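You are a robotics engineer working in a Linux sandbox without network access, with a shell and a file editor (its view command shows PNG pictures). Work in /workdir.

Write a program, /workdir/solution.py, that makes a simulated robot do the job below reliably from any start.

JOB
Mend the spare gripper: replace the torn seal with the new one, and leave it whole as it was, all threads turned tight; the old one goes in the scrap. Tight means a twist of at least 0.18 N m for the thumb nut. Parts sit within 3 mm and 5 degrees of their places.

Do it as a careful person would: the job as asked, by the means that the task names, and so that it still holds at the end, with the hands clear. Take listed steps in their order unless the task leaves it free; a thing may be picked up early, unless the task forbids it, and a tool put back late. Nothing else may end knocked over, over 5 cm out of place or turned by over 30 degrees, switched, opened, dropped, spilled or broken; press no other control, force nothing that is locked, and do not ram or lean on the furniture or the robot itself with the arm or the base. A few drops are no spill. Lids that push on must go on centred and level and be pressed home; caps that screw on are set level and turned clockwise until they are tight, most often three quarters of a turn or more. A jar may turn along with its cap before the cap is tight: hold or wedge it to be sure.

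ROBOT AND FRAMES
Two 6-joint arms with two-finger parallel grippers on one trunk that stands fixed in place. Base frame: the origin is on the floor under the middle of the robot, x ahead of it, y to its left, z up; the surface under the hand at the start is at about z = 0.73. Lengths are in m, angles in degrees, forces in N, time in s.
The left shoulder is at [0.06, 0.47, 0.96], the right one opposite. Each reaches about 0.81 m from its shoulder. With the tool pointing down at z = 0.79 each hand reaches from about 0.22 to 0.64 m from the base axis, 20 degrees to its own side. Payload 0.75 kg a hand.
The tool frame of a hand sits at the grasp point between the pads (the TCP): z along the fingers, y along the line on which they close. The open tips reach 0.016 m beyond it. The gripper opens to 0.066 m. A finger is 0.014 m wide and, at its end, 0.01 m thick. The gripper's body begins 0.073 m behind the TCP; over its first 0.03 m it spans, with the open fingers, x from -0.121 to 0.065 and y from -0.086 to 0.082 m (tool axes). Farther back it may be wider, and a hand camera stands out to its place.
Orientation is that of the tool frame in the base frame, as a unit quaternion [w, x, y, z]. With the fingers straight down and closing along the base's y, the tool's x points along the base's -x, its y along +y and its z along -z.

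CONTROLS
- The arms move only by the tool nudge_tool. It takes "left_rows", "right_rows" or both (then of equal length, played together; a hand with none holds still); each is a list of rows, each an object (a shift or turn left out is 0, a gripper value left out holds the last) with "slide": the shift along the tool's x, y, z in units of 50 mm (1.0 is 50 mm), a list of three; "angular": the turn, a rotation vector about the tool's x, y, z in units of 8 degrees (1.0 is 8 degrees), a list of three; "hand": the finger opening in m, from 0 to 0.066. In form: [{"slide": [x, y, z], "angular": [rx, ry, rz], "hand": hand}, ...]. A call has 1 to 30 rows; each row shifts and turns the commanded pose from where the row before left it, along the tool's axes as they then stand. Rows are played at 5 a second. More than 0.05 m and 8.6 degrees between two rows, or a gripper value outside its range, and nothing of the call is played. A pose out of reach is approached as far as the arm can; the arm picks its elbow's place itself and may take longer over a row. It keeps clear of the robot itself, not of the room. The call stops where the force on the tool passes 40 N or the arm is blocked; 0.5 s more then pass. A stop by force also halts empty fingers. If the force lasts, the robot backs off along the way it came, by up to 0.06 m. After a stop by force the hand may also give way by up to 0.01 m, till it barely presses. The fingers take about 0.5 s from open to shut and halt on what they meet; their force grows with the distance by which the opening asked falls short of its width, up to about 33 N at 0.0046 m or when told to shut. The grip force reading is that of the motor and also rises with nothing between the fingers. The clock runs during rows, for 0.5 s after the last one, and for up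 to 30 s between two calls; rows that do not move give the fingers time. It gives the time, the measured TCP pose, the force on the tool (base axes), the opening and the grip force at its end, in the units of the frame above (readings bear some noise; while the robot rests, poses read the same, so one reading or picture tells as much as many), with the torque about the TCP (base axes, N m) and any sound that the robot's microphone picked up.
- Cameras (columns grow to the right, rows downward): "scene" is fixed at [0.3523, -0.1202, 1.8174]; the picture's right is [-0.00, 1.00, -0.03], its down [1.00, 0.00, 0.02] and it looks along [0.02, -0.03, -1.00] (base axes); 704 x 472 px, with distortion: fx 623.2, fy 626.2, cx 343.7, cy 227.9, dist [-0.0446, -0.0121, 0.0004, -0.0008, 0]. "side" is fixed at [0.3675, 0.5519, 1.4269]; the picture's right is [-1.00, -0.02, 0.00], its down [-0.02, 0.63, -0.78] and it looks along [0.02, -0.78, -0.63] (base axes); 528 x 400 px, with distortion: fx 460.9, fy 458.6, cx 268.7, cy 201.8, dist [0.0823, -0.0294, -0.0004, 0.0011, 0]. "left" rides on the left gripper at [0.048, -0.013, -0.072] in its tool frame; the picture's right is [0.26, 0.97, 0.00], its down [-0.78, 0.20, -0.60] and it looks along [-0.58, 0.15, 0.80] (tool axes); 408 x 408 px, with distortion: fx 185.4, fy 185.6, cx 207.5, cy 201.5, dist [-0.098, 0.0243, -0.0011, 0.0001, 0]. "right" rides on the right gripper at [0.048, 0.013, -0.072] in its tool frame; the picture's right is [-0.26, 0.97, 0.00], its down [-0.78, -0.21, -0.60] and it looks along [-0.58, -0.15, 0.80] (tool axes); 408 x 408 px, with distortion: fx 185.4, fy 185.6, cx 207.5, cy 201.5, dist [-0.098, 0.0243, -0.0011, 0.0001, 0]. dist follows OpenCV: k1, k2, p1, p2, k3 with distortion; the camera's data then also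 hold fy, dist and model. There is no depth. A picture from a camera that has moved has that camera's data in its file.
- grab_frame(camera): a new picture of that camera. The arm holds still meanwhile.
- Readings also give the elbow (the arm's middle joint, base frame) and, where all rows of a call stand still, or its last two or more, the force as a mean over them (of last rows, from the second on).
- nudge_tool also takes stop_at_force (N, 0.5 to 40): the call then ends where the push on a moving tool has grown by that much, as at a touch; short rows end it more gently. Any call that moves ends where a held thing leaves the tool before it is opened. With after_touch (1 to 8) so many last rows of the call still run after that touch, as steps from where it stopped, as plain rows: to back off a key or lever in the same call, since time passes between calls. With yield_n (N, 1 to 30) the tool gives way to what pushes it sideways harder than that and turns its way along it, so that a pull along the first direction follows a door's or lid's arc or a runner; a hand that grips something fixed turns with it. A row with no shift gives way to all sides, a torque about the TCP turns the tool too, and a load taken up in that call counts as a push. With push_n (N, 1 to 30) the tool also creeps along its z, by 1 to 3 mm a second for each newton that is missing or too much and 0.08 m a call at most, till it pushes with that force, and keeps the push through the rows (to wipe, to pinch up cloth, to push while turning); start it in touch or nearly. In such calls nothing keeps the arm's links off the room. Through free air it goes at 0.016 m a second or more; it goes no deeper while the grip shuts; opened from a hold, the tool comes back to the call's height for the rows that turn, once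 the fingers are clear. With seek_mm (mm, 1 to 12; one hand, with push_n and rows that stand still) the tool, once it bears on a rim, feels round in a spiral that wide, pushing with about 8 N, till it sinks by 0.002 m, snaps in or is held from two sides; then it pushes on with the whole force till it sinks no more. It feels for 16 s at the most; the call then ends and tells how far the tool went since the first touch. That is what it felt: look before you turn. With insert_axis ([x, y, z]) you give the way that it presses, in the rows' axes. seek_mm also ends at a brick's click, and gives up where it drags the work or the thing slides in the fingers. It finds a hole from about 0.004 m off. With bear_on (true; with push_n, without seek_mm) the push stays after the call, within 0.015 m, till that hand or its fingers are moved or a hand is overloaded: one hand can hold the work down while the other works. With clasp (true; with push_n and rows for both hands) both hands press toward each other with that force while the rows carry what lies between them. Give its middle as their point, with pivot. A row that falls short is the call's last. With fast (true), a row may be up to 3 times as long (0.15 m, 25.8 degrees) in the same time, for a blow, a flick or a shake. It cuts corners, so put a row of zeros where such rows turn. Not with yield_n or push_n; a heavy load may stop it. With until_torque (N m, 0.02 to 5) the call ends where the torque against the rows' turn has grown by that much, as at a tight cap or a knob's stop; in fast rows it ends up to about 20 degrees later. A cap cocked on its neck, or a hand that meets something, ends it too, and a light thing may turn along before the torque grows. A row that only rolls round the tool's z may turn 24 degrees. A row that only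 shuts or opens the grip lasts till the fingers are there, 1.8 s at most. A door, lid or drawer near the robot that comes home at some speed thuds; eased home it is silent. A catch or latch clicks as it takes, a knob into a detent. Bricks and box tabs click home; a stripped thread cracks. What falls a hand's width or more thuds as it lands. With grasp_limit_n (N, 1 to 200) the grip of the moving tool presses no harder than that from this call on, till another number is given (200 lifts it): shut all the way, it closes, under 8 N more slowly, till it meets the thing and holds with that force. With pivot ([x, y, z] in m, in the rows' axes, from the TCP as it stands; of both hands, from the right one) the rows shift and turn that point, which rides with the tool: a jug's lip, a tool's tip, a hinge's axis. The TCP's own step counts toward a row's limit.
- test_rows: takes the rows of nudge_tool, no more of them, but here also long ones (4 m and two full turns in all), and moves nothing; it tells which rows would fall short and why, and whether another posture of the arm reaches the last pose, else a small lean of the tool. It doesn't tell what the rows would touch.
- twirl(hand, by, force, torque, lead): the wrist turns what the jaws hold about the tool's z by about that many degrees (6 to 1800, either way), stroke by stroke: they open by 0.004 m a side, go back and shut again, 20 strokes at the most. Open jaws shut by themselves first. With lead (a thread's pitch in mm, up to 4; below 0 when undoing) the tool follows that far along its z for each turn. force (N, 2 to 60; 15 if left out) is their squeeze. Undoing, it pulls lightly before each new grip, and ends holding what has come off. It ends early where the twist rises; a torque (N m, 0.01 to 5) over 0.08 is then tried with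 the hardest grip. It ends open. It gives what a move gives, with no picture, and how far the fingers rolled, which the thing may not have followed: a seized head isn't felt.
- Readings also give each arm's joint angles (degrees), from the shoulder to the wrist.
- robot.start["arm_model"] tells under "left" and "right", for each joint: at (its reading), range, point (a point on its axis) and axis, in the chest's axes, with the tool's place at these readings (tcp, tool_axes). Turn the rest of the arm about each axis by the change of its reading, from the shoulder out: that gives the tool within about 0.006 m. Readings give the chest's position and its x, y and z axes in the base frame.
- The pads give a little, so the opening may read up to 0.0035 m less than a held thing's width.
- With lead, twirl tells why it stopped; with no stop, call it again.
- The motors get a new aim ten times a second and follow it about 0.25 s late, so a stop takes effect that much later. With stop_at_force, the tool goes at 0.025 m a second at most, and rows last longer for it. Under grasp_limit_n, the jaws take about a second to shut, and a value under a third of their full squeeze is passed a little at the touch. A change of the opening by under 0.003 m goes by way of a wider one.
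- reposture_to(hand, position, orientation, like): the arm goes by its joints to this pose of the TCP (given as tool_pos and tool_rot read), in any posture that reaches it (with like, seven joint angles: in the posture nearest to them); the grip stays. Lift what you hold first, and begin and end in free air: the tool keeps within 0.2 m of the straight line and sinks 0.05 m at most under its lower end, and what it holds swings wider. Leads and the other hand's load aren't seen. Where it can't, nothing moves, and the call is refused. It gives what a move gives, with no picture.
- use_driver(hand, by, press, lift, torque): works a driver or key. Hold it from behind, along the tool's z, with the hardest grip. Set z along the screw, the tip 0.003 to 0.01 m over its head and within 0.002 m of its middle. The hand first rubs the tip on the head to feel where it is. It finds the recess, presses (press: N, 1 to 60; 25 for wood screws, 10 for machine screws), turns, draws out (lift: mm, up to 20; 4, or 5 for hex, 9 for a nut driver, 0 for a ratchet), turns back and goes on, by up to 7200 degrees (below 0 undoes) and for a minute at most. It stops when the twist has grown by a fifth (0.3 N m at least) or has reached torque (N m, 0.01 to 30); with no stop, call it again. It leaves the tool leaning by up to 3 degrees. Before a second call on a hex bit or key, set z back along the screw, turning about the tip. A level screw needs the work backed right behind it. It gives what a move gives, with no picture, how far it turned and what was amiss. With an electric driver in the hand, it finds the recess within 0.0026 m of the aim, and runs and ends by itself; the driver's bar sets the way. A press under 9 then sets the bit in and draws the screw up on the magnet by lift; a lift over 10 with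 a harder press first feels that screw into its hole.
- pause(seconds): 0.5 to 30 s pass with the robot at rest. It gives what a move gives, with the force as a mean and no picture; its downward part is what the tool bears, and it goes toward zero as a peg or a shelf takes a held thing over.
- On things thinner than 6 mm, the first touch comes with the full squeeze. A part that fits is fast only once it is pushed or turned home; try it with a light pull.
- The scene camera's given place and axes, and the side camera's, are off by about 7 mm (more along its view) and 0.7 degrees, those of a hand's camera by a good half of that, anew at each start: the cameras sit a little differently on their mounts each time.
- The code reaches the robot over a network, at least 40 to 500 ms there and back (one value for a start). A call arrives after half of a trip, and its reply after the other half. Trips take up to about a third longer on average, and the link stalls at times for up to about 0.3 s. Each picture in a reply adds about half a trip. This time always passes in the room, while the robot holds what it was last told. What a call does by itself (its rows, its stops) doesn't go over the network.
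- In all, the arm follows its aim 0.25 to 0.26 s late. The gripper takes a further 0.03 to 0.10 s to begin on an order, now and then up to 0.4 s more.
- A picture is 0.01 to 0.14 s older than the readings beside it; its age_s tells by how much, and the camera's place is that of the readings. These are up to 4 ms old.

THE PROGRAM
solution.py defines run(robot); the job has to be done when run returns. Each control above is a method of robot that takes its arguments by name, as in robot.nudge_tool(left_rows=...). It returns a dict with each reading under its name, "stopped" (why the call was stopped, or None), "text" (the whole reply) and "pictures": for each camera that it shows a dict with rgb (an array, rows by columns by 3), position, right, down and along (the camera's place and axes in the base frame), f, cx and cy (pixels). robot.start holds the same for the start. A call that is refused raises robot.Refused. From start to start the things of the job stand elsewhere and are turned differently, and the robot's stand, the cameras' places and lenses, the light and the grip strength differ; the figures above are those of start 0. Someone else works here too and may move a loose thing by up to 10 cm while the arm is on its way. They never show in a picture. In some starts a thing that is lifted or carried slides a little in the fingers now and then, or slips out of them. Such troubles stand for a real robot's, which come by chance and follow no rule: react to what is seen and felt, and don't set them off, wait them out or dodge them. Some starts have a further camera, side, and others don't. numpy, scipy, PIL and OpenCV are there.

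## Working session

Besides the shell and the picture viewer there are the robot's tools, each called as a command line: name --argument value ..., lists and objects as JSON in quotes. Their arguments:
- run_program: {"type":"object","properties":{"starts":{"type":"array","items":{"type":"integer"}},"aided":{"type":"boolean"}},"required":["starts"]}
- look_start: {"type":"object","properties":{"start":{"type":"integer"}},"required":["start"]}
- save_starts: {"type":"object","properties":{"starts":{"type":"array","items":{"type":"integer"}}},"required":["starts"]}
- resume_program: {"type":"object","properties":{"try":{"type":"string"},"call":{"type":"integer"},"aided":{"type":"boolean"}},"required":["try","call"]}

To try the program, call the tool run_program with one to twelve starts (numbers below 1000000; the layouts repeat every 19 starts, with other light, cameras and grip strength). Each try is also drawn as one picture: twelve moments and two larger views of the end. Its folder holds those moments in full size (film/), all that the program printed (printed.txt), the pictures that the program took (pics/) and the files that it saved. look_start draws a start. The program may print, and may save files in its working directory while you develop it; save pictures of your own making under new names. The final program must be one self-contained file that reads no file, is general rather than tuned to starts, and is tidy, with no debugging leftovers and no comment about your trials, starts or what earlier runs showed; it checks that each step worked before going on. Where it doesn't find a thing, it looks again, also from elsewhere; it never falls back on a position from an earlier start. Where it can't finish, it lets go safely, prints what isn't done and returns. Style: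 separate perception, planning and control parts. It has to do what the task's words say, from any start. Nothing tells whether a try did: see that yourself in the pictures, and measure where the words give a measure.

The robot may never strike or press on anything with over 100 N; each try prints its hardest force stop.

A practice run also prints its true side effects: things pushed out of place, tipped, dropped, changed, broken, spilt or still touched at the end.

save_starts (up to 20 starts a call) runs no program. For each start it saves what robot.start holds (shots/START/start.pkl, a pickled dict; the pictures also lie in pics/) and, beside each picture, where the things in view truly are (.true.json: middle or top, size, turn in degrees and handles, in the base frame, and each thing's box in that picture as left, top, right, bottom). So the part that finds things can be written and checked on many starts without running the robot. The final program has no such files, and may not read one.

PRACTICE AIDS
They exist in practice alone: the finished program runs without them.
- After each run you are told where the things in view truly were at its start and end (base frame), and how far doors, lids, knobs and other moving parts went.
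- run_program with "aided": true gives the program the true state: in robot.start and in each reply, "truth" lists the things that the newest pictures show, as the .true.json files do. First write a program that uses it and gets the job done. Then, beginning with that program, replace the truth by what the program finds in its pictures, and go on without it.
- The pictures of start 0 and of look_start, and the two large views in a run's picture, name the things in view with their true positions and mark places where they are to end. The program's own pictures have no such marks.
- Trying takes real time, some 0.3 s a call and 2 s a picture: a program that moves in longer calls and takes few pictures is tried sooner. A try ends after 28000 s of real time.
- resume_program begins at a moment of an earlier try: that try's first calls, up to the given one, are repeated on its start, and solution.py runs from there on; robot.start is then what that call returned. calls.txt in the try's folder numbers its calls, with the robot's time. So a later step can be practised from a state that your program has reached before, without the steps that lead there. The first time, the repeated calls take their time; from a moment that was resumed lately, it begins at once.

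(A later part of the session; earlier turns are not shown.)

run_program --starts '[12,21,31,35,45,47,48,53]' --aided true

```text
start 12: the program ran to its end; ended at 1605 s after 575 calls; force stops 0; side effects: none; picture: runs/054_start12/film.png
truly, at the start (base frame, m): seal middle [0.354, 0.119, 0.749], turned -78.0 degrees; cover plate middle [0.364, -0.13, 0.856], turned -90.0 degrees; thumb nut middle [0.364, -0.067, 0.869], turned -90.0 degrees; gripper finger middle [0.364, -0.107, 0.901], turned -90.0 degrees; thumb nut middle [0.364, -0.193, 0.869], turned -90.0 degrees; gripper finger middle [0.364, -0.153, 0.901], turned 90.0 degrees; torn seal middle [0.364, -0.13, 0.847], turned -90.0 degrees; scrap top [0.454, -0.4, 0.733], turned -90.0 degrees; scrap tray middle [0.454, -0.4, 0.745], turned -90.0 degrees; seal block middle [0.354, 0.119, 0.737], turned -78.0 degrees; leaflet middle [0.645, -0.199, 0.863], turned -87.0 degrees
truly, at the end (base frame, m): seal middle [0.365, -0.129, 0.847], turned -90.0 degrees; cover plate middle [0.364, -0.131, 0.856], turned -90.0 degrees; thumb nut middle [0.364, -0.067, 0.869], turned -113.0 degrees; gripper finger middle [0.538, -0.258, 0.743], turned -89.0 degrees; thumb nut middle [0.364, -0.193, 0.869], turned -71.0 degrees; gripper finger middle [0.329, -0.501, 0.769], turned 30.0 degrees; torn seal middle [0.456, -0.402, 0.739], turned -90.0 degrees; scrap top [0.454, -0.403, 0.733], turned -91.0 degrees; garnish board middle [0.299, 0.445, 0.803], turned 0.0 degrees; garnish board middle [0.299, 0.49, 0.803], turned 0.0 degrees; garnish board middle [0.299, 0.535, 0.803], turned 0.0 degrees; beaker middle [0.464, 0.445, 0.771], turned 90.0 degrees; scrap tray middle [0.454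, -0.403, 0.745], turned -91.0 degrees; beaker middle [0.464, 0.545, 0.771], turned 90.0 degrees; seal block middle [0.354, 0.12, 0.737], turned -78.0 degrees; leaflet middle [0.646, -0.199, 0.863], turned -87.0 degrees
trying again: the thumb nut slipped out of the jaws
trying again: the torn seal slipped out of the jaws
trying again: there is no way to take the torn seal
trying again: the torn seal lies otherwise than planned
trying again: the new seal slipped out of the jaws
trying again: the new seal slipped out of the jaws
trying again: the finger is not where it was
trying again: there is no way to take the finger
trying again: there is no way to take the finger
trying again: there is no way to take the finger
trying again: there is no way to take the finger
trying again: the finger is not where it was
trying again: there is no way to take the finger
trying again: there is no way to take the finger
trying again: there is no way to take the finger
trying again: there is no way to take the finger
trying again: there is no way to take the finger
trying again: there is no way to take the finger
trying again: there is no way to take the finger
trying again: there is no way to take the finger
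trying again: there is no way to take the finger
trying again: there is no way to take the finger
trying again: there is no way to take the finger
trying again: there is no way to take the finger
trying again: there is no way to take the finger
trying again: there is no way to take the finger
trying again: there is no way to take the finger
trying again: there is no way to take the finger
stopped: the finger could not be brought to the seat
not done: finger to the seat
not done: finger to the seat

start 21: the program ran to its end; ended at 1073 s after 428 calls; force stops 0; side effects: none; picture: runs/054_start21/film.png
truly, at the start (base frame, m): seal middle [0.375, 0.037, 0.749], turned -87.0 degrees; cover plate middle [0.364, -0.18, 0.856], turned -90.0 degrees; thumb nut middle [0.364, -0.117, 0.869], turned -90.0 degrees; gripper finger middle [0.364, -0.157, 0.901], turned -90.0 degrees; thumb nut middle [0.364, -0.243, 0.869], turned -90.0 degrees; gripper finger middle [0.364, -0.203, 0.901], turned 90.0 degrees; torn seal middle [0.364, -0.18, 0.847], turned -90.0 degrees; scrap top [0.454, -0.45, 0.733], turned -90.0 degrees; seal block middle [0.375, 0.037, 0.737], turned -87.0 degrees; leaflet middle [0.654, -0.135, 0.863], turned -85.0 degrees; scrap tray middle [0.454, -0.45, 0.745], turned -90.0 degrees; garnish board middle [0.299, 0.395, 0.803], turned 0.0 degrees
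truly, at the end (base frame, m): seal middle [0.363, -0.181, 0.847], turned -90.0 degrees; cover plate middle [0.363, -0.181, 0.856], turned -90.0 degrees; thumb nut middle [0.364, -0.117, 0.869], turned 76.0 degrees; gripper finger middle [0.364, -0.157, 0.901], turned -90.0 degrees; thumb nut middle [0.364, -0.243, 0.869], turned 52.0 degrees; gripper finger middle [0.364, -0.203, 0.901], turned 90.0 degrees; torn seal middle [0.457, -0.451, 0.739], turned -91.0 degrees; scrap top [0.452, -0.45, 0.733], turned -91.0 degrees; beaker middle [0.464, 0.395, 0.771], turned 90.0 degrees; scrap tray middle [0.452, -0.45, 0.745], turned -91.0 degrees; seal block middle [0.374, 0.037, 0.737], turned -87.0 degrees
trying again: the thumb nut slipped out of the jaws
trying again: the thumb nut slipped out of the jaws
trying again: the thumb nut slipped out of the jaws
trying again: the cover plate slipped out of the jaws

start 31: the program ran to its end; ended at 1162 s after 452 calls; force stops 0; side effects: none; picture: runs/054_start31/film.png
truly, at the start (base frame, m): seal middle [0.354, 0.119, 0.749], turned -78.0 degrees; cover plate middle [0.364, -0.13, 0.856], turned -90.0 degrees; thumb nut middle [0.364, -0.067, 0.869], turned -90.0 degrees; gripper finger middle [0.364, -0.107, 0.901], turned -90.0 degrees; thumb nut middle [0.364, -0.193, 0.869], turned -90.0 degrees; gripper finger middle [0.364, -0.153, 0.901], turned 90.0 degrees; torn seal middle [0.364, -0.13, 0.847], turned -90.0 degrees; scrap top [0.454, -0.4, 0.733], turned -90.0 degrees; scrap tray middle [0.454, -0.4, 0.745], turned -90.0 degrees; seal block middle [0.354, 0.119, 0.737], turned -78.0 degrees; leaflet middle [0.645, -0.199, 0.863], turned -87.0 degrees
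truly, at the end (base frame, m): seal middle [0.363, -0.129, 0.847], turned 90.0 degrees; cover plate middle [0.364, -0.129, 0.856], turned -90.0 degrees; thumb nut middle [0.364, -0.067, 0.869], turned -90.0 degrees; gripper finger middle [0.364, -0.107, 0.901], turned -89.0 degrees; thumb nut middle [0.364, -0.193, 0.869], turned 37.0 degrees; gripper finger middle [0.364, -0.153, 0.901], turned 91.0 degrees; torn seal middle [0.457, -0.398, 0.739], turned -90.0 degrees; scrap top [0.452, -0.4, 0.733], turned -90.0 degrees; scrap tray middle [0.452, -0.4, 0.745], turned -90.0 degrees; seal block middle [0.354, 0.119, 0.737], turned -78.0 degrees; leaflet middle [0.645, -0.199, 0.863], turned -87.0 degrees
trying again: the thumb nut slipped out of the jaws
trying again: the torn seal is not where it was
trying again: the new seal slipped out of the jaws
trying again: the thumb nut slipped out of the jaws
trying again: the thumb nut slipped out of the jaws

start 35: the program ran to its end; ended at 1291 s after 542 calls; force stops 1, the hardest at 40 N; side effects: none; picture: runs/054_start35/film.png
truly, at the start (base frame, m): seal middle [0.509, 0.111, 0.749], turned -89.0 degrees; cover plate middle [0.414, -0.13, 0.856], turned -90.0 degrees; thumb nut middle [0.414, -0.067, 0.869], turned -90.0 degrees; gripper finger middle [0.414, -0.107, 0.901], turned -90.0 degrees; thumb nut middle [0.414, -0.193, 0.869], turned -90.0 degrees; gripper finger middle [0.414, -0.153, 0.901], turned 90.0 degrees; torn seal middle [0.414, -0.13, 0.847], turned -90.0 degrees; scrap top [0.504, -0.4, 0.733], turned -90.0 degrees; seal block middle [0.509, 0.111, 0.737], turned -89.0 degrees; leaflet middle [0.716, -0.101, 0.863], turned -87.0 degrees
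truly, at the end (base frame, m): seal middle [0.415, -0.131, 0.847], turned -90.0 degrees; cover plate middle [0.415, -0.13, 0.856], turned -90.0 degrees; thumb nut middle [0.414, -0.067, 0.869], turned -36.0 degrees; gripper finger middle [0.414, -0.107, 0.901], turned -89.0 degrees; thumb nut middle [0.414, -0.193, 0.869], turned 125.0 degrees; gripper finger middle [0.414, -0.153, 0.901], turned 90.0 degrees; torn seal middle [0.51, -0.4, 0.739], turned -90.0 degrees; scrap top [0.508, -0.4, 0.733], turned -90.0 degrees; garnish board middle [0.349, 0.445, 0.803], turned 0.0 degrees; garnish board middle [0.349, 0.49, 0.803], turned 0.0 degrees; board block middle [0.349, 0.49, 0.743], turned -90.0 degrees; beaker middle [0.514, 0.445, 0.771], turned 90.0 degrees; scrap tray middle [0.508, -0.4, 0.745], turned -90.0 degrees; beaker middle [0.514, 0.545, 0.771], turned 90.0 degrees; seal block middle [0.508, 0.111, 0.737], turned -89.0 degrees
trying again: the thumb nut slipped out of the jaws
trying again: the thumb nut slipped out of the jaws
trying again: the thumb nut slipped out of the jaws
trying again: the cover plate is not where it was
trying again: the thumb nut slipped out of the jaws
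trying again: the thumb nut is not where it was
trying again: the jaws did not close well on the thumb nut
trying again: the thumb nut lies otherwise than planned
trying again: the thumb nut is not where it was

start 45: the program ran to its end; ended at 988 s after 424 calls; force stops 0; side effects: none; picture: runs/054_start45/film.png
truly, at the start (base frame, m): seal middle [0.496, 0.031, 0.749], turned -80.0 degrees; cover plate middle [0.364, -0.13, 0.856], turned -90.0 degrees; thumb nut middle [0.364, -0.067, 0.869], turned -90.0 degrees; gripper finger middle [0.364, -0.107, 0.901], turned -90.0 degrees; thumb nut middle [0.364, -0.193, 0.869], turned -90.0 degrees; gripper finger middle [0.364, -0.153, 0.901], turned 90.0 degrees; torn seal middle [0.364, -0.13, 0.847], turned -90.0 degrees; scrap top [0.454, -0.4, 0.733], turned -90.0 degrees; scrap tray middle [0.454, -0.4, 0.745], turned -90.0 degrees; seal block middle [0.496, 0.031, 0.737], turned -80.0 degrees; leaflet middle [0.663, -0.054, 0.863], turned -91.0 degrees
truly, at the end (base frame, m): seal middle [0.364, -0.13, 0.847], turned -91.0 degrees; cover plate middle [0.364, -0.131, 0.856], turned -91.0 degrees; thumb nut middle [0.364, -0.067, 0.869], turned -90.0 degrees; gripper finger middle [0.364, -0.107, 0.901], turned -89.0 degrees; thumb nut middle [0.364, -0.193, 0.869], turned -91.0 degrees; gripper finger middle [0.364, -0.153, 0.901], turned 90.0 degrees; torn seal middle [0.455, -0.401, 0.739], turned -89.0 degrees; scrap top [0.451, -0.399, 0.733], turned -90.0 degrees; garnish board middle [0.299, 0.445, 0.803], turned 0.0 degrees; garnish board middle [0.299, 0.49, 0.803], turned 0.0 degrees; garnish board middle [0.299, 0.535, 0.803], turned 0.0 degrees; beaker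 middle [0.464, 0.445, 0.771], turned 90.0 degrees; board block middle [0.299, 0.49, 0.743], turned -90.0 degrees; scrap tray middle [0.451, -0.399, 0.745], turned -90.0 degrees; beaker middle [0.464, 0.545, 0.771], turned 90.0 degrees
trying again: the thumb nut slipped out of the jaws
trying again: the new seal slipped out of the jaws

start 47: the program ran to its end; ended at 2606 s after 853 calls; force stops 2, the hardest at 52 N; side effects: gr finger1 on the floor; picture: runs/054_start47/film.png
truly, at the start (base frame, m): seal middle [0.362, 0.076, 0.749], turned -78.0 degrees; cover plate middle [0.414, -0.13, 0.856], turned -90.0 degrees; thumb nut middle [0.414, -0.067, 0.869], turned -90.0 degrees; gripper finger middle [0.414, -0.107, 0.901], turned -90.0 degrees; thumb nut middle [0.414, -0.193, 0.869], turned -90.0 degrees; gripper finger middle [0.414, -0.153, 0.901], turned 90.0 degrees; torn seal middle [0.414, -0.13, 0.847], turned -90.0 degrees; scrap top [0.504, -0.4, 0.733], turned -90.0 degrees; seal block middle [0.362, 0.076, 0.737], turned -78.0 degrees; scrap tray middle [0.504, -0.4, 0.745], turned -90.0 degrees; leaflet middle [0.668, -0.014, 0.863], turned -93.0 degrees
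truly, at the end (base frame, m): seal middle [0.415, -0.129, 0.847], turned 90.0 degrees; cover plate middle [0.414, -0.131, 0.856], turned -90.0 degrees; thumb nut middle [0.414, -0.067, 0.869], turned 97.0 degrees; gripper finger middle [0.3, -0.468, 0.769], turned -88.0 degrees; thumb nut middle [0.414, -0.193, 0.869], turned -90.0 degrees; gripper finger middle [-0.163, -0.245, 0.012], turned -27.0 degrees; torn seal middle [0.508, -0.398, 0.739], turned -92.0 degrees; scrap top [0.516, -0.397, 0.733], turned -91.0 degrees; garnish board middle [0.349, 0.445, 0.803], turned 0.0 degrees; garnish board middle [0.349, 0.49, 0.803], turned 0.0 degrees; garnish board middle [0.349, 0.535, 0.803], turned 0.0 degrees; board block middle [0.349, 0.49, 0.743], turned -90.0 degrees; beaker middle [0.514, 0.445, 0.771], turned 90.0 degrees; scrap tray middle [0.516, -0.397, 0.745], turned -91.0 degrees; beaker middle [0.514, 0.545, 0.771], turned 90.0 degrees; seal block middle [0.36, 0.075, 0.737], turned -78.0 degrees
trying again: the thumb nut slipped out of the jaws
trying again: the new seal slipped out of the jaws
trying again: the new seal slipped out of the jaws
trying again: the new seal slipped out of the jaws
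trying again: there is no way to take the new seal
trying again: there is no way to take the new seal
trying again: there is no way to take the new seal
trying again: the jaws met something on their way to the new seal
trying again: there is no way to take the new seal
trying again: there is no way to take the new seal
trying again: the new seal lies otherwise than planned
trying again: there is no way to take the new seal
trying again: the jaws met something on their way to the new seal
trying again: there is no way to take the new seal
trying again: there is no way to take the new seal
trying again: there is no way to take the new seal
trying again: there is no way to take the new seal
trying again: the finger is not where it was
trying again: the finger is not where it was
trying again: the finger is not where it was
trying again: the finger is not where it was
trying again: the finger is not where it was
trying again: the finger is not where it was
trying again: the finger is not where it was
trying again: the finger is not where it was
trying again: the finger is not where it was
trying again: there is no way to take the finger
trying again: there is no way to take the finger
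trying again: the finger is not where it was
trying again: the right hand met something on its way
trying again: the right hand met something on its way
trying again: the finger is not where it was
trying again: the finger is not where it was
trying again: the finger is not where it was
trying again: the finger is not where it was
trying again: the finger is not where it was
trying again: the finger is not where it was
trying again: the finger is not where it was
trying again: the finger is not where it was
trying again: there is no way to take the finger
stopped: the finger could not be brought to the seat
not done: finger to the seat
not done: finger to the seat

start 48: the program ran to its end; ended at 1016 s after 414 calls; force stops 0; side effects: none; picture: runs/054_start48/film.png
truly, at the start (base frame, m): seal middle [0.369, 0.078, 0.749], turned -100.0 degrees; cover plate middle [0.364, -0.13, 0.856], turned -90.0 degrees; thumb nut middle [0.364, -0.067, 0.869], turned -90.0 degrees; gripper finger middle [0.364, -0.107, 0.901], turned -90.0 degrees; thumb nut middle [0.364, -0.193, 0.869], turned -90.0 degrees; gripper finger middle [0.364, -0.153, 0.901], turned 90.0 degrees; torn seal middle [0.364, -0.13, 0.847], turned -90.0 degrees; scrap top [0.454, -0.4, 0.733], turned -90.0 degrees; garnish board middle [0.299, 0.535, 0.803], turned 0.0 degrees; beaker middle [0.464, 0.545, 0.771], turned 90.0 degrees; garnish board middle [0.299, 0.49, 0.803], turned 0.0 degrees; garnish board middle [0.299, 0.445, 0.803], turned 0.0 degrees; beaker middle [0.464, 0.445, 0.771], turned 90.0 degrees; board block middle [0.299, 0.49, 0.743], turned -90.0 degrees; scrap tray middle [0.454, -0.4, 0.745], turned -90.0 degrees; leaflet middle [0.663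, 0.79, 0.863], turned -90.0 degrees
truly, at the end (base frame, m): seal middle [0.365, -0.129, 0.847], turned -90.0 degrees; cover plate middle [0.364, -0.13, 0.856], turned -90.0 degrees; thumb nut middle [0.364, -0.067, 0.869], turned 59.0 degrees; gripper finger middle [0.364, -0.107, 0.901], turned -89.0 degrees; thumb nut middle [0.364, -0.193, 0.869], turned 86.0 degrees; gripper finger middle [0.364, -0.153, 0.901], turned 90.0 degrees; torn seal middle [0.461, -0.399, 0.739], turned -90.0 degrees; scrap top [0.467, -0.398, 0.733], turned -90.0 degrees; garnish board middle [0.299, 0.445, 0.803], turned 0.0 degrees; garnish board middle [0.299, 0.49, 0.803], turned 0.0 degrees; garnish board middle [0.299, 0.535, 0.803], turned 0.0 degrees; beaker middle [0.464, 0.445, 0.771], turned 90.0 degrees; board block middle [0.299, 0.49, 0.743], turned -90.0 degrees; scrap tray middle [0.467, -0.398, 0.745], turned -90.0 degrees; beaker middle [0.464, 0.545, 0.771], turned 90.0 degrees; seal block middle [0.37, 0.078, 0.737], turned -100.0 degrees
trying again: the thumb nut slipped out of the jaws
trying again: the thumb nut slipped out of the jaws
trying again: the torn seal slipped out of the jaws
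trying again: the thumb nut slipped out of the jaws
trying again: the thumb nut slipped out of the jaws

start 53: the program ran to its end; ended at 1197 s after 473 calls; force stops 3, the hardest at 54 N; side effects: none; picture: runs/054_start53/film.png
truly, at the start (base frame, m): seal middle [0.373, 0.084, 0.749], turned -66.0 degrees; cover plate middle [0.414, -0.13, 0.856], turned -90.0 degrees; thumb nut middle [0.414, -0.067, 0.869], turned -90.0 degrees; gripper finger middle [0.414, -0.107, 0.901], turned -90.0 degrees; thumb nut middle [0.414, -0.193, 0.869], turned -90.0 degrees; gripper finger middle [0.414, -0.153, 0.901], turned 90.0 degrees; torn seal middle [0.414, -0.13, 0.847], turned -90.0 degrees; scrap top [0.504, -0.4, 0.733], turned -90.0 degrees; seal block middle [0.373, 0.084, 0.737], turned -66.0 degrees; scrap tray middle [0.504, -0.4, 0.745], turned -90.0 degrees; leaflet middle [0.682, -0.028, 0.863], turned -92.0 degrees
truly, at the end (base frame, m): seal middle [0.414, -0.129, 0.847], turned -90.0 degrees; cover plate middle [0.414, -0.13, 0.856], turned -90.0 degrees; thumb nut middle [0.414, -0.067, 0.869], turned -108.0 degrees; gripper finger middle [0.414, -0.107, 0.901], turned -89.0 degrees; thumb nut middle [0.414, -0.193, 0.869], turned 121.0 degrees; gripper finger middle [0.414, -0.153, 0.901], turned 91.0 degrees; torn seal middle [0.505, -0.397, 0.739], turned -90.0 degrees; scrap top [0.505, -0.4, 0.733], turned -90.0 degrees; garnish board middle [0.349, 0.445, 0.803], turned 0.0 degrees; garnish board middle [0.349, 0.49, 0.803], turned 0.0 degrees; garnish board middle [0.349, 0.535, 0.803], turned 0.0 degrees; board block middle [0.349, 0.49, 0.743], turned -90.0 degrees; beaker middle [0.514, 0.445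, 0.771], turned 90.0 degrees; scrap tray middle [0.505, -0.4, 0.745], turned -90.0 degrees; beaker middle [0.514, 0.545, 0.771], turned 90.0 degrees; seal block middle [0.373, 0.084, 0.737], turned -66.0 degrees
trying again: the thumb nut slipped out of the jaws
trying again: the thumb nut slipped out of the jaws
trying again: the cover plate slipped out of the jaws
trying again: the finger slipped out of the jaws
trying again: the right hand met something on its way
trying again: the right hand met something on its way
trying again: the right hand met something on its way
```

```bash
cd /workdir && grep -nE "BRING|>>>|plan|push|MONKEY|  ! " runs/054_start12/dev.txt | cut -c1-230 | head -120
```

```text
14:  16   41 BRING finger table
15:  16   41  plan right  cost 0.32 from (361.9 -107.4 129.8 yaw -0 tilt 0) tool (361.9 -110.4 182.8 yaw 90 lean 0) to (490.0 -208.5 -2.2 yaw 0 tilt 0) tool (490.0 -211.5 50.8 yaw 90 lean 0) 0.2s
20:  23   66   ! None pop
26:  28   75 BRING finger table
27:  28   75  plan right  cost 0.46 from (362.6 -155.9 129.2 yaw 180 tilt 0) tool (362.6 -152.9 182.2 yaw -90 lean 0) to (328.7 -500.7 -2.8 yaw 120 tilt 0) tool (331.3 -499.2 50.2 yaw -150 lean 0) 0.2s
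31:  35   96   ! None pop
37:  40  105 BRING thumb nut table
38:  40  105  plan right  cost 0.52 from (362.8 -68.3 128.8 yaw -0 tilt 0) tool (362.8 -68.3 149.3 yaw -90 lean 0) to (550.0 -500.0 -2.2 yaw -60 tilt 0) tool (550.0 -500.0 18.3 yaw -150 lean 0) 2.5s
67:  88  226 BRING thumb nut table
68:  88  226  plan right  cost 0.59 from (361.8 -194.3 129.6 yaw -0 tilt 0) tool (361.8 -194.3 150.1 yaw -60 lean 0) to (290.0 -430.0 -1.4 yaw 0 tilt 0) tool (290.0 -430.0 19.1 yaw -90 lean 0) 2.6s
89: 131  335   !! MONKEY dropped thumb nut at (294.1 -430.5 13.9 yaw 1 tilt 0) v [-0.   -0.01 -0.03] now [([554.0, -499.0, 8.0], 0), ([298.0, -426.0, 8.0], 0)]
90: 131  335 >>> trying again: the thumb nut slipped out of the jaws
94: 135  344 BRING cover plate table
95: 135  344  plan right  cost 0.59 from (361.5 -131.3 121.4 yaw -0 tilt 0) tool (361.5 -131.3 133.9 yaw 90 lean 0) to (310.0 -310.0 2.9 yaw 15 tilt 0) tool (310.0 -310.0 15.4 yaw 105 lean 0) 0.2s
104: 146  370 BRING torn seal tray
105: 146  370  plan right final cost 0.03 from (361.7 -131.3 111.0 yaw -0 tilt 0) tool (361.7 -131.3 123.5 yaw 90 lean 0) to (453.9 -399.5 6.0 yaw -1 tilt 0) tool (453.9 -399.5 18.5 yaw 89 lean 0) 0.1s
109: 154  386   !! MONKEY dropped torn seal at (374.3 -233.5 174.0 yaw -1 tilt 0) v [ 0.02 -0.13 -0.  ] now [([498.0, -235.0, 22.0], 12)]
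110: 154  386 >>> trying again: the torn seal slipped out of the jaws
113: 158  395  plan NONE 0.2s
114: 158  395  push NONE 0.3s
115: 158  395 >>> trying again: there is no way to take the torn seal
119: 160  400  plan right final cost 0.14 from (496.2 -236.8 14.0 yaw 8 tilt 12) tool (495.5 -232.8 33.9 yaw 98 lean 12) to (449.0 -407.6 1.9 yaw -0 tilt 0) tool (449.0 -407.6 22.2 yaw 90 lean 0) 0.0s
123: 162  406 >>> trying again: the torn seal lies otherwise than planned
124: 162  406  plan right final cost 0.59 from (495.9 -236.8 14.6 yaw 7 tilt 12) tool (504.1 -298.2 48.8 yaw 97 lean 2) to (449.0 -407.6 1.9 yaw -0 tilt 0) tool (448.4 -475.2 22.5 yaw 90 lean 10) 0.0s
138: 175  434 BRING new seal seat
139: 175  434  plan left  cost 0.67 from (353.9 119.0 12.4 yaw 13 tilt 0) tool (349.6 138.5 24.9 yaw -77 lean 0) to (300.0 10.0 1.9 yaw 90 tilt 0) tool (280.0 10.0 14.4 yaw -0 lean 0) 0.8s
148: 187  464  plan right final cost 0.20 from (299.8 10.8 -1.6 yaw 91 tilt 0) tool (296.5 10.8 17.0 yaw 1 lean 10) to (361.5 -131.7 110.4 yaw -0 tilt 0) tool (361.6 -128.4 129.0 yaw -90 lean 10) 0.0s
161: 205  506   !! MONKEY dropped new seal at (360.0 -132.4 135.1 yaw -0 tilt 1) v [-0.    0.01 -0.  ] now [([364.0, -131.0, 117.0], 0)]
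162: 205  506 >>> trying again: the new seal slipped out of the jaws
165: 209  515  plan right final cost -0.04 from (361.5 -131.7 110.4 yaw -0 tilt 0) tool (361.5 -131.7 117.4 yaw -90 lean 0) to (361.5 -131.7 110.4 yaw -0 tilt 0) tool (361.5 -131.7 117.4 yaw -90 lean 0) 0.0s
175: 222  544   !! MONKEY dropped new seal at (360.5 -133.9 142.7 yaw -0 tilt 1) v [ 0.  0. -0.] now [([363.0, -130.0, 117.0], 0)]
176: 222  544 >>> trying again: the new seal slipped out of the jaws
179: 226  553  plan right final cost -0.04 from (361.3 -131.3 111.6 yaw -0 tilt 0) tool (361.3 -131.3 118.6 yaw -90 lean 0) to (361.3 -131.3 111.6 yaw -0 tilt 0) tool (361.3 -131.3 118.6 yaw -90 lean 0) 0.0s
196: 243  587 BRING cover plate seat
197: 243  587  plan right final cost 0.14 from (312.1 -308.6 -0.5 yaw 16 tilt 0) tool (312.1 -308.6 17.0 yaw -74 lean 0) to (361.7 -131.2 121.5 yaw -0 tilt 0) tool (361.7 -131.2 139.0 yaw -90 lean 0) 0.0s
213: 263  626 BRING thumb nut seat
214: 263  626  plan right final cost 0.00 from (550.0 -498.6 -0.4 yaw 0 tilt 0) tool (550.0 -498.6 20.1 yaw -150 lean 0) to (361.8 -68.2 136.8 yaw -0 tilt 0) tool (361.8 -68.2 157.3 yaw -90 lean 0) 0.0s
231: 282  673  plan right final cost 0.00 from (362.6 -67.4 137.4 yaw -0 tilt 0) tool (362.6 -67.4 157.9 yaw -90 lean 0) to (362.6 -67.4 137.4 yaw -0 tilt 0) tool (362.6 -67.4 157.9 yaw -90 lean 0) 0.0s
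265: 338  831   ! stopped in row 3 (right hand): the torque grew by the amount asked; the commanded pose is now the measured one None
274: 348  841   ! stopped in row 3 (right hand): the torque grew by the amount asked; the commanded pose is now the measured one None
280: 353  847 BRING thumb nut seat
281: 353  847  plan right final cost 0.11 from (298.1 -423.6 0.2 yaw 0 tilt 0) tool (298.1 -423.6 20.8 yaw 105 lean 0) to (362.8 -193.2 137.4 yaw -135 tilt 0) tool (362.8 -193.2 158.0 yaw 135 lean 0) 0.0s
295: 366  875  plan right final cost 0.03 from (363.0 -193.2 137.1 yaw -0 tilt 0) tool (363.0 -193.2 157.6 yaw 45 lean 0) to (363.0 -193.2 137.1 yaw 135 tilt 0) tool (363.0 -193.2 157.6 yaw 45 lean 0) 0.0s
323: 411 1008   ! stopped in row 3 (right hand): the torque grew by the amount asked; the commanded pose is now the measured one None
330: 419 1017   ! stopped in row 3 (right hand): the torque grew by the amount asked; the commanded pose is now the measured one None
339: 427 1026 BRING finger seat
340: 427 1026  plan right final cost 0.04 from (492.3 -204.5 0.3 yaw 1 tilt 0) tool (492.3 -207.5 53.3 yaw 91 lean 0) to (362.6 -105.8 132.3 yaw -0 tilt 0) tool (362.6 -108.8 185.3 yaw 90 lean 0) 0.0s
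344: 429 1031 >>> trying again: the finger is not where it was
347: 431 1036  plan NONE 0.0s
348: 431 1036  push NONE 0.9s
349: 431 1036 >>> trying again: there is no way to take the finger
352: 433 1041  plan NONE 0.0s
353: 433 1041  push right rake (538.1 -209.7 14.0 yaw 9 tilt 87) (517.3 -191.8 87.9 yaw -90 lean 10) (517.3 -215.8 87.9 yaw -90 lean 10) 1.3s
370: 454 1102  plan NONE 0.0s
371: 454 1102  push NONE 0.8s
372: 454 1102 >>> trying again: there is no way to take the finger
375: 456 1113  plan NONE 0.0s
376: 456 1113  push NONE 0.7s
377: 456 1113 >>> trying again: there is no way to take the finger
381: 458 1122  plan NONE 0.0s
382: 458 1122  push NONE 0.8s
383: 458 1122 >>> trying again: there is no way to take the finger
387: 460 1130  plan right  cost 0.94 from (406.4 -195.1 3.8 yaw -180 tilt 0) tool (411.5 -191.1 57.6 yaw -180 lean 28) to (478.5 -250.0 0.3 yaw 90 tilt 0) tool (482.5 -255.2 54.1 yaw 90 lean 28) 0.3s
390: 463 1144 >>> trying again: the finger is not where it was
395: 468 1160  plan NONE 0.0s
396: 468 1160  push right rake (400.8 -140.5 13.0 yaw 174 tilt 77) (415.5 -165.5 113.3 yaw -0 lean 0) (415.5 -6.5 113.3 yaw -0 lean 0) 1.7s
410: 487 1221  plan NONE 0.0s
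411: 487 1221  push NONE 0.8s
412: 487 1221 >>> trying again: there is no way to take the finger
422: 493 1249  plan NONE 0.0s
423: 493 1249  push NONE 0.9s
424: 493 1249 >>> trying again: there is no way to take the finger
428: 495 1257  plan NONE 0.0s
429: 495 1257  push NONE 0.8s
430: 495 1257 >>> trying again: there is no way to take the finger
434: 497 1268  plan NONE 0.0s
435: 497 1268  push NONE 0.9s
436: 497 1268 >>> trying again: there is no way to take the finger
440: 499 1276  plan NONE 0.0s
441: 499 1276  push NONE 0.8s
442: 499 1276 >>> trying again: there is no way to take the finger
465: 517 1356  plan NONE 0.0s
466: 517 1356  push NONE 0.8s
467: 517 1356 >>> trying again: there is no way to take the finger
478: 527 1399  plan NONE 0.0s
479: 527 1399  push NONE 0.0s
480: 527 1399 >>> trying again: there is no way to take the finger
505: 547 1474  plan NONE 0.0s
506: 547 1474  push NONE 1.5s
507: 547 1474 >>> trying again: there is no way to take the finger
513: 551 1494  plan NONE 0.0s
514: 551 1494  push NONE 1.8s
515: 551 1494 >>> trying again: there is no way to take the finger
522: 555 1510  plan NONE 0.0s
523: 555 1510  push NONE 0.8s
524: 555 1510 >>> trying again: there is no way to take the finger
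528: 557 1519  plan NONE 0.0s
529: 557 1519  push NONE 0.9s
530: 557 1519 >>> trying again: there is no way to take the finger
533: 560 1532  plan NONE 0.0s
534: 560 1532  push NONE 0.9s
535: 560 1532 >>> trying again: there is no way to take the finger
538: 562 1544  plan NONE 0.0s
539: 562 1544  push NONE 0.8s
540: 562 1544 >>> trying again: there is no way to take the finger
549: 568 1569  plan NONE 0.0s
550: 568 1569  push NONE 0.8s
551: 568 1569 >>> trying again: there is no way to take the finger
555: 570 1576  plan NONE 0.0s
556: 570 1576  push NONE 0.9s
557: 570 1576 >>> trying again: there is no way to take the finger
563: 574 1594  plan NONE 0.0s
564: 574 1594  push NONE 0.9s
565: 574 1594 >>> trying again: there is no way to take the finger
566: 574 1594 >>> stopped: the finger could not be brought to the seat
568: 575 1605 >>> not done: finger to the seat
569: 575 1605 >>> not done: finger to the seat
```

```bash
cd /workdir && grep -nE "BRING|>>>|plan|push|MONKEY|  ! " runs/054_start47/dev.txt | cut -c1-230 | head -150
```

```text
14:  16   39 BRING finger table
15:  16   39  plan right  cost 0.39 from (411.9 -104.7 128.4 yaw -0 tilt 0) tool (411.9 -107.7 181.4 yaw 90 lean 0) to (381.3 -499.3 -3.6 yaw -60 tilt 0) tool (378.7 -500.8 49.4 yaw 30 lean 0) 0.2s
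20:  23   58   ! None pop
27:  30   75 BRING finger table
28:  30   75  plan right  cost 0.50 from (412.6 -153.1 128.1 yaw 180 tilt 0) tool (412.6 -150.1 181.1 yaw -90 lean 0) to (290.0 -171.4 -3.9 yaw 180 tilt 0) tool (290.0 -168.4 49.1 yaw -90 lean 0) 0.3s
33:  38   95   ! None pop
39:  43  105 BRING thumb nut table
40:  43  105  plan right  cost 0.38 from (412.2 -65.8 127.7 yaw -0 tilt 0) tool (412.2 -65.8 148.2 yaw -90 lean 0) to (530.0 -260.0 -2.2 yaw -30 tilt 0) tool (530.0 -260.0 18.3 yaw -120 lean 0) 1.0s
66:  93  211   !! MONKEY dropped thumb nut at (443.7 -111.0 172.4 yaw -141 tilt 1) v [ 0.01 -0.03 -0.01] now [([438.0, -100.0, 139.0], 0), ([414.0, -193.0, 139.0], 0)]
67:  93  211 >>> trying again: the thumb nut slipped out of the jaws
70:  97  221  plan right  cost 0.30 from (437.8 -98.3 128.0 yaw 0 tilt 0) tool (437.8 -98.3 148.5 yaw -15 lean 0) to (510.0 -250.0 -3.0 yaw 30 tilt 0) tool (510.0 -250.0 17.5 yaw -60 lean 0) 0.4s
80: 108  245 BRING thumb nut table
81: 108  245  plan right  cost 0.41 from (411.5 -192.2 127.5 yaw -0 tilt 0) tool (411.5 -192.2 148.0 yaw -60 lean 0) to (300.0 -420.0 -3.5 yaw 0 tilt 0) tool (300.0 -420.0 17.0 yaw -90 lean 0) 0.4s
110: 155  355 BRING cover plate table
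111: 155  355  plan right  cost 0.48 from (411.4 -128.7 120.2 yaw -0 tilt 0) tool (411.4 -128.7 132.7 yaw -90 lean 0) to (360.0 -320.0 1.7 yaw -15 tilt 0) tool (360.0 -320.0 14.2 yaw -105 lean 0) 0.2s
120: 166  380 BRING torn seal tray
121: 166  380  plan right final cost 0.02 from (411.3 -128.6 110.5 yaw -0 tilt 0) tool (411.3 -128.6 123.0 yaw -90 lean 0) to (504.7 -398.1 5.5 yaw -1 tilt 0) tool (504.7 -398.1 18.0 yaw -91 lean 0) 0.1s
134: 179  409 BRING new seal seat
135: 179  409  plan right final cost 0.17 from (359.9 78.2 12.8 yaw 13 tilt 0) tool (360.5 75.9 19.4 yaw 103 lean 20) to (411.3 -128.6 110.8 yaw 0 tilt 0) tool (411.3 -131.0 117.4 yaw 90 lean 20) 0.0s
140: 190  431   !! MONKEY dropped new seal at (375.7 14.4 153.2 yaw 8 tilt 0) v [ 0.02 -0.06  0.1 ] now [([371.0, 35.0, 19.0], 0)]
141: 190  431 >>> trying again: the new seal slipped out of the jaws
144: 194  439  plan right final cost 0.08 from (369.4 37.4 12.4 yaw 10 tilt 3) tool (369.9 36.1 19.4 yaw 100 lean 11) to (411.3 -128.6 110.8 yaw 0 tilt 0) tool (411.3 -129.8 117.9 yaw 90 lean 10) 0.0s
149: 203  457   !! MONKEY dropped new seal at (387.7 -23.5 177.4 yaw 6 tilt 1) v [ 0.02 -0.06  0.04] now [([368.0, 27.0, 19.0], 0)]
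150: 203  457 >>> trying again: the new seal slipped out of the jaws
153: 207  465  plan right final cost 0.06 from (365.9 29.4 12.8 yaw 21 tilt 0) tool (365.9 29.4 19.8 yaw 111 lean 0) to (411.3 -128.6 110.8 yaw 0 tilt 0) tool (411.3 -128.6 117.8 yaw 90 lean 0) 0.0s
161: 220  491   !! MONKEY dropped new seal at (411.2 -128.4 160.4 yaw -0 tilt 0) v [-0.    0.   -0.02] now [([395.0, -133.0, 139.0], 106)]
162: 220  491 >>> trying again: the new seal slipped out of the jaws
163: 222  495   ! None thud, thud, thud
166: 224  500  plan NONE 0.1s
167: 224  500  push NONE 0.3s
168: 224  500 >>> trying again: there is no way to take the new seal
171: 226  504  plan NONE 0.1s
172: 226  504  push NONE 0.3s
173: 226  504 >>> trying again: there is no way to take the new seal
176: 228  507  plan NONE 0.1s
177: 228  507  push NONE 0.3s
178: 228  507 >>> trying again: there is no way to take the new seal
181: 230  514  plan right  cost 2.20 from (271.8 -138.5 3.8 yaw 10 tilt 4) tool (284.4 -207.4 19.4 yaw 100 lean 27) to (650.0 -370.0 5.6 yaw -15 tilt 0) tool (631.7 -438.3 17.3 yaw 75 lean 30) 0.6s
184: 234  527   ! stopped in row 7 (right hand): the force on the tool passed its limit at 52 N (the readings are from after the stop); the commanded pose is now the measured one None
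185: 234  527 >>> trying again: the jaws met something on their way to the new seal
186: 236  531  plan NONE 0.1s
187: 236  531  push NONE 0.3s
188: 236  531 >>> trying again: there is no way to take the new seal
191: 238  536  plan NONE 0.1s
192: 238  536  push NONE 0.3s
193: 238  536 >>> trying again: there is no way to take the new seal
196: 240  543  plan right  cost 1.08 from (275.7 -136.1 3.3 yaw 10 tilt 3) tool (287.8 -199.7 18.3 yaw -80 lean 3) to (290.0 -30.0 -1.2 yaw 0 tilt 0) tool (290.0 -94.0 16.7 yaw -90 lean 0) 0.5s
199: 242  552 >>> trying again: the new seal lies otherwise than planned
200: 242  552  plan NONE 0.1s
201: 242  552  push NONE 0.3s
202: 242  552 >>> trying again: there is no way to take the new seal
208: 246  564  plan right  cost 2.83 from (277.3 -140.1 3.3 yaw 9 tilt 3) tool (288.4 -213.2 19.3 yaw 100 lean 37) to (310.0 -490.0 3.7 yaw 135 tilt 0) tool (362.7 -437.3 16.2 yaw -135 lean 40) 0.9s
211: 250  578   ! stopped in row 8 (right hand): the force on the tool passed its limit at 40 N (the readings are from after the stop); the commanded pose is now the measured one None
212: 250  578 >>> trying again: the jaws met something on their way to the new seal
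213: 252  582  plan NONE 0.1s
214: 252  582  push NONE 0.3s
215: 252  582 >>> trying again: there is no way to take the new seal
218: 254  587  plan NONE 0.1s
219: 254  587  push NONE 0.3s
220: 254  587 >>> trying again: there is no way to take the new seal
223: 256  597  plan NONE 0.1s
224: 256  597  push NONE 0.3s
225: 256  597 >>> trying again: there is no way to take the new seal
228: 258  604  plan NONE 0.1s
229: 258  604  push NONE 0.3s
230: 258  604 >>> trying again: there is no way to take the new seal
244: 270  642  plan right  cost 3.16 from (275.5 -137.3 3.0 yaw 9 tilt 3) tool (286.7 -211.3 19.6 yaw 100 lean 38) to (310.0 -490.0 5.9 yaw 135 tilt 0) tool (363.4 -436.6 19.6 yaw -135 lean 40) 0.8s
253: 284  680  plan right final cost 0.16 from (308.9 -493.1 -1.2 yaw 136 tilt 0) tool (308.9 -493.1 16.3 yaw -134 lean 0) to (411.3 -128.6 110.8 yaw -180 tilt 0) tool (411.3 -128.6 128.3 yaw -90 lean 0) 0.0s
270: 301  714 BRING cover plate seat
271: 301  714  plan right final cost 0.09 from (357.3 -320.7 -1.3 yaw -16 tilt 0) tool (357.3 -320.7 16.2 yaw -106 lean 0) to (411.4 -128.6 120.7 yaw 0 tilt 0) tool (411.4 -128.6 138.2 yaw -90 lean 0) 0.0s
290: 321  758 BRING thumb nut seat
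291: 321  758  plan right final cost 0.02 from (510.9 -248.0 -0.9 yaw 0 tilt 0) tool (510.9 -248.0 19.6 yaw -75 lean 0) to (411.2 -65.5 136.3 yaw 45 tilt 0) tool (411.2 -65.5 156.8 yaw -45 lean 0) 0.0s
305: 334  783  plan right final cost 0.01 from (411.5 -65.2 136.3 yaw 0 tilt 0) tool (411.5 -65.2 156.8 yaw -90 lean 0) to (411.5 -65.2 136.3 yaw 0 tilt 0) tool (411.5 -65.2 156.8 yaw -90 lean 0) 0.0s
334: 381  917   ! stopped in row 6 (right hand): the torque grew by the amount asked; the commanded pose is now the measured one None
346: 394  930   ! stopped in row 3 (right hand): the torque grew by the amount asked; the commanded pose is now the measured one None
352: 399  936 BRING thumb nut seat
353: 399  936  plan right final cost 0.11 from (301.0 -419.7 -1.0 yaw 0 tilt 0) tool (301.0 -419.7 19.5 yaw 105 lean 0) to (412.0 -191.0 136.2 yaw -135 tilt 0) tool (412.0 -191.0 156.7 yaw 135 lean 0) 0.0s
368: 414  970  plan right final cost 0.03 from (412.1 -190.9 136.0 yaw -0 tilt 0) tool (412.1 -190.9 156.5 yaw 45 lean 0) to (412.1 -190.9 136.0 yaw 135 tilt 0) tool (412.1 -190.9 156.5 yaw 45 lean 0) 0.0s
396: 459 1110   ! stopped in row 7 (right hand): the torque grew by the amount asked; the commanded pose is now the measured one None
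407: 471 1122   ! stopped in row 3 (right hand): the torque grew by the amount asked; the commanded pose is now the measured one None
413: 476 1128 BRING finger seat
414: 476 1128  plan right final cost 0.05 from (382.7 -499.5 -1.0 yaw -59 tilt 0) tool (380.2 -501.1 52.0 yaw 31 lean 0) to (411.8 -103.6 131.0 yaw -0 tilt 0) tool (411.8 -106.6 184.0 yaw 90 lean 0) 0.0s
425: 490 1163   ! None snap
431: 493 1168 BRING finger seat
432: 493 1168  plan right final cost 0.07 from (290.8 -171.0 -0.6 yaw -180 tilt 0) tool (290.7 -168.0 52.4 yaw -90 lean 0) to (411.8 -152.2 131.4 yaw -180 tilt 0) tool (411.8 -149.2 184.4 yaw -90 lean 0) 0.0s
435: 496 1176 >>> trying again: the finger is not where it was
445: 502 1200  plan NONE 0.0s
446: 502 1200  plan right  cost 0.40 from (411.8 -103.4 131.4 yaw 0 tilt 0) tool (411.8 -106.4 184.4 yaw 90 lean 0) to (371.3 -479.3 -0.6 yaw -60 tilt 0) tool (368.7 -480.8 52.4 yaw 30 lean 0) 0.2s
451: 509 1225   ! None pop
456: 514 1234  plan NONE 0.0s
457: 514 1234  push right Pusher (372.3 -160.0 140.8 yaw -180 tilt 79) (369.6 -56.7 149.1 yaw -90 lean 10) (369.6 -290.7 149.1 yaw -90 lean 10) 0.3s
461: 516 1241 >>> trying again: the finger is not where it was
464: 518 1246  plan right final cost 0.11 from (392.3 -105.7 141.0 yaw -19 tilt 23) tool (371.1 -105.8 189.7 yaw 71 lean 23) to (411.9 -152.1 131.7 yaw -180 tilt 0) tool (411.9 -149.1 184.7 yaw -90 lean 0) 0.0s
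468: 520 1254 >>> trying again: the finger is not where it was
473: 524 1266  plan right  cost 0.51 from (484.8 -271.0 4.6 yaw -160 tilt 17) tool (472.6 -263.6 54.6 yaw -67 lean 17) to (521.1 -241.8 -0.2 yaw -150 tilt 1) tool (521.0 -241.7 51.9 yaw -60 lean 27) 0.3s
477: 526 1274 >>> trying again: the finger is not where it was
485: 532 1296  plan NONE 0.0s
486: 532 1296  push right Pusher (444.1 -300.3 13.9 yaw 83 tilt 91) (436.3 -407.6 20.1 yaw 180 lean 0) (436.3 -323.6 20.1 yaw 180 lean 0) 1.7s
489: 535 1310 >>> trying again: the finger is not where it was
495: 540 1327  plan right  cost 0.67 from (474.8 -349.0 8.5 yaw 90 tilt 42) tool (448.1 -345.1 52.5 yaw -2 lean 8) to (290.0 -176.7 2.1 yaw 0 tilt 12) tool (290.0 -175.6 53.7 yaw -90 lean 37) 0.3s
499: 542 1335 >>> trying again: the finger is not where it was
527: 562 1421  plan right  cost 0.76 from (439.2 -335.4 9.0 yaw 86 tilt 36) tool (454.1 -377.1 66.0 yaw 176 lean 36) to (291.3 -210.7 -0.4 yaw -120 tilt 0) tool (286.1 -207.7 71.6 yaw -30 lean 0) 0.3s
531: 565 1434 >>> trying again: the finger is not where it was
539: 572 1460  plan NONE 0.0s
540: 572 1460  push right Pusher (441.3 -385.3 13.6 yaw 84 tilt 84) (435.1 -494.4 20.1 yaw -0 lean 0) (435.1 -320.4 20.1 yaw -0 lean 0) 1.7s
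543: 574 1471 >>> trying again: the finger is not where it was
569: 592 1546  plan NONE 0.0s
570: 592 1546  push right Pusher (445.6 -302.6 12.7 yaw 88 tilt 82) (436.0 -413.4 22.7 yaw 180 lean 10) (436.0 -344.4 22.7 yaw 180 lean 10) 1.6s
573: 595 1560 >>> trying again: the finger is not where it was
603: 616 1646  plan NONE 0.1s
604: 616 1646  push NONE 3.3s
605: 616 1646 >>> trying again: there is no way to take the finger
612: 620 1670  plan NONE 0.0s
613: 620 1670  push NONE 1.3s
614: 620 1670 >>> trying again: there is no way to take the finger
637: 638 1751  plan NONE 0.0s
638: 638 1751  push right rake (366.4 -465.4 14.4 yaw 45 tilt 88) (355.0 -520.2 82.1 yaw 120 lean 0) (388.7 -500.7 82.1 yaw 120 lean 0) 1.0s
645: 647 1781 >>> trying again: the finger is not where it was
650: 655 1800   ! stopped in row 26 (right hand): the arm was blocked (arm near the robot's body); the commanded pose is now the measured one None
651: 655 1800 >>> trying again: the right hand met something on its way
668: 669 1852  plan NONE 0.0s
669: 669 1852  push right rake (199.0 -244.6 -2.6 yaw 178 tilt 75) (256.8 -254.4 87.5 yaw -45 lean 10) (239.8 -237.4 87.5 yaw -45 lean 10) 3.5s
670: 670 1861   ! stopped in row 5 (right hand): the arm was blocked (upper arm on something outside); the commanded pose is now the measured one None
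671: 670 1861 >>> trying again: the right hand met something on its way
672: 670 1861  plan NONE 0.0s
673: 670 1861  push right rake (199.0 -244.6 -2.6 yaw 178 tilt 75) (256.8 -254.4 87.5 yaw -45 lean 10) (239.8 -237.4 87.5 yaw -45 lean 10) 3.5s
681: 679 1885 >>> trying again: the finger is not where it was
689: 688 1904  plan right  cost 0.99 from (442.8 -362.9 6.3 yaw 89 tilt 28) tool (457.1 -330.4 68.9 yaw -6 lean 36) to (290.0 -168.5 -0.4 yaw 0 tilt 0) tool (290.0 -178.0 71.0 yaw -90 lean 20) 0.3s
693: 690 1915 >>> trying again: the finger is not where it was
717: 710 1996  plan right final cost 0.19 from (499.7 -270.7 2.7 yaw -4 tilt 14) tool (499.0 -286.8 53.3 yaw 86 lean 14) to (412.0 -152.0 131.6 yaw -180 tilt 0) tool (412.0 -149.0 184.6 yaw -90 lean 0) 0.0s
721: 712 2005 >>> trying again: the finger is not where it was
749: 734 2092  plan NONE 0.0s
750: 734 2092  push right Pusher (440.7 -391.5 14.3 yaw 97 tilt 83) (482.3 -362.8 50.6 yaw 165 lean 0) (430.2 -348.9 50.6 yaw 165 lean 0) 1.5s
753: 736 2104 >>> trying again: the finger is not where it was
783: 758 2194  plan right final cost 0.63 from (440.0 -366.1 5.5 yaw 90 tilt 20) tool (452.5 -348.5 59.1 yaw -180 lean 20) to (412.0 -152.0 131.6 yaw -180 tilt 0) tool (412.0 -149.0 189.3 yaw -90 lean 0) 0.0s
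787: 761 2207 >>> trying again: the finger is not where it was
801: 772 2249  plan right final cost 0.34 from (493.1 -270.4 3.4 yaw -5 tilt 15) tool (494.4 -287.1 53.7 yaw 85 lean 15) to (412.0 -152.0 131.6 yaw -180 tilt 0) tool (412.0 -149.0 184.6 yaw -90 lean 0) 0.0s
805: 774 2259 >>> trying again: the finger is not where it was
821: 786 2309  plan right  cost 0.64 from (440.7 -341.4 5.8 yaw 91 tilt 21) tool (444.9 -324.9 54.7 yaw -171 lean 42) to (414.8 -511.7 2.1 yaw -30 tilt 12) tool (411.7 -517.1 53.5 yaw 60 lean 37) 0.4s
825: 789 2324 >>> trying again: the finger is not where it was
874: 828 2490  plan NONE 0.0s
875: 828 2490  push right Pusher (463.7 -274.5 14.7 yaw 10 tilt 89) (573.4 -271.3 22.7 yaw -90 lean 10) (384.4 -271.3 22.7 yaw -90 lean 10) 0.5s
878: 830 2499 >>> trying again: the finger is not where it was
906: 852 2595  plan NONE 0.0s
907: 852 2595  push NONE 1.8s
908: 852 2595 >>> trying again: there is no way to take the finger
909: 852 2595 >>> stopped: the finger could not be brought to the seat
911: 853 2606 >>> not done: finger to the seat
912: 853 2606 >>> not done: finger to the seat
```

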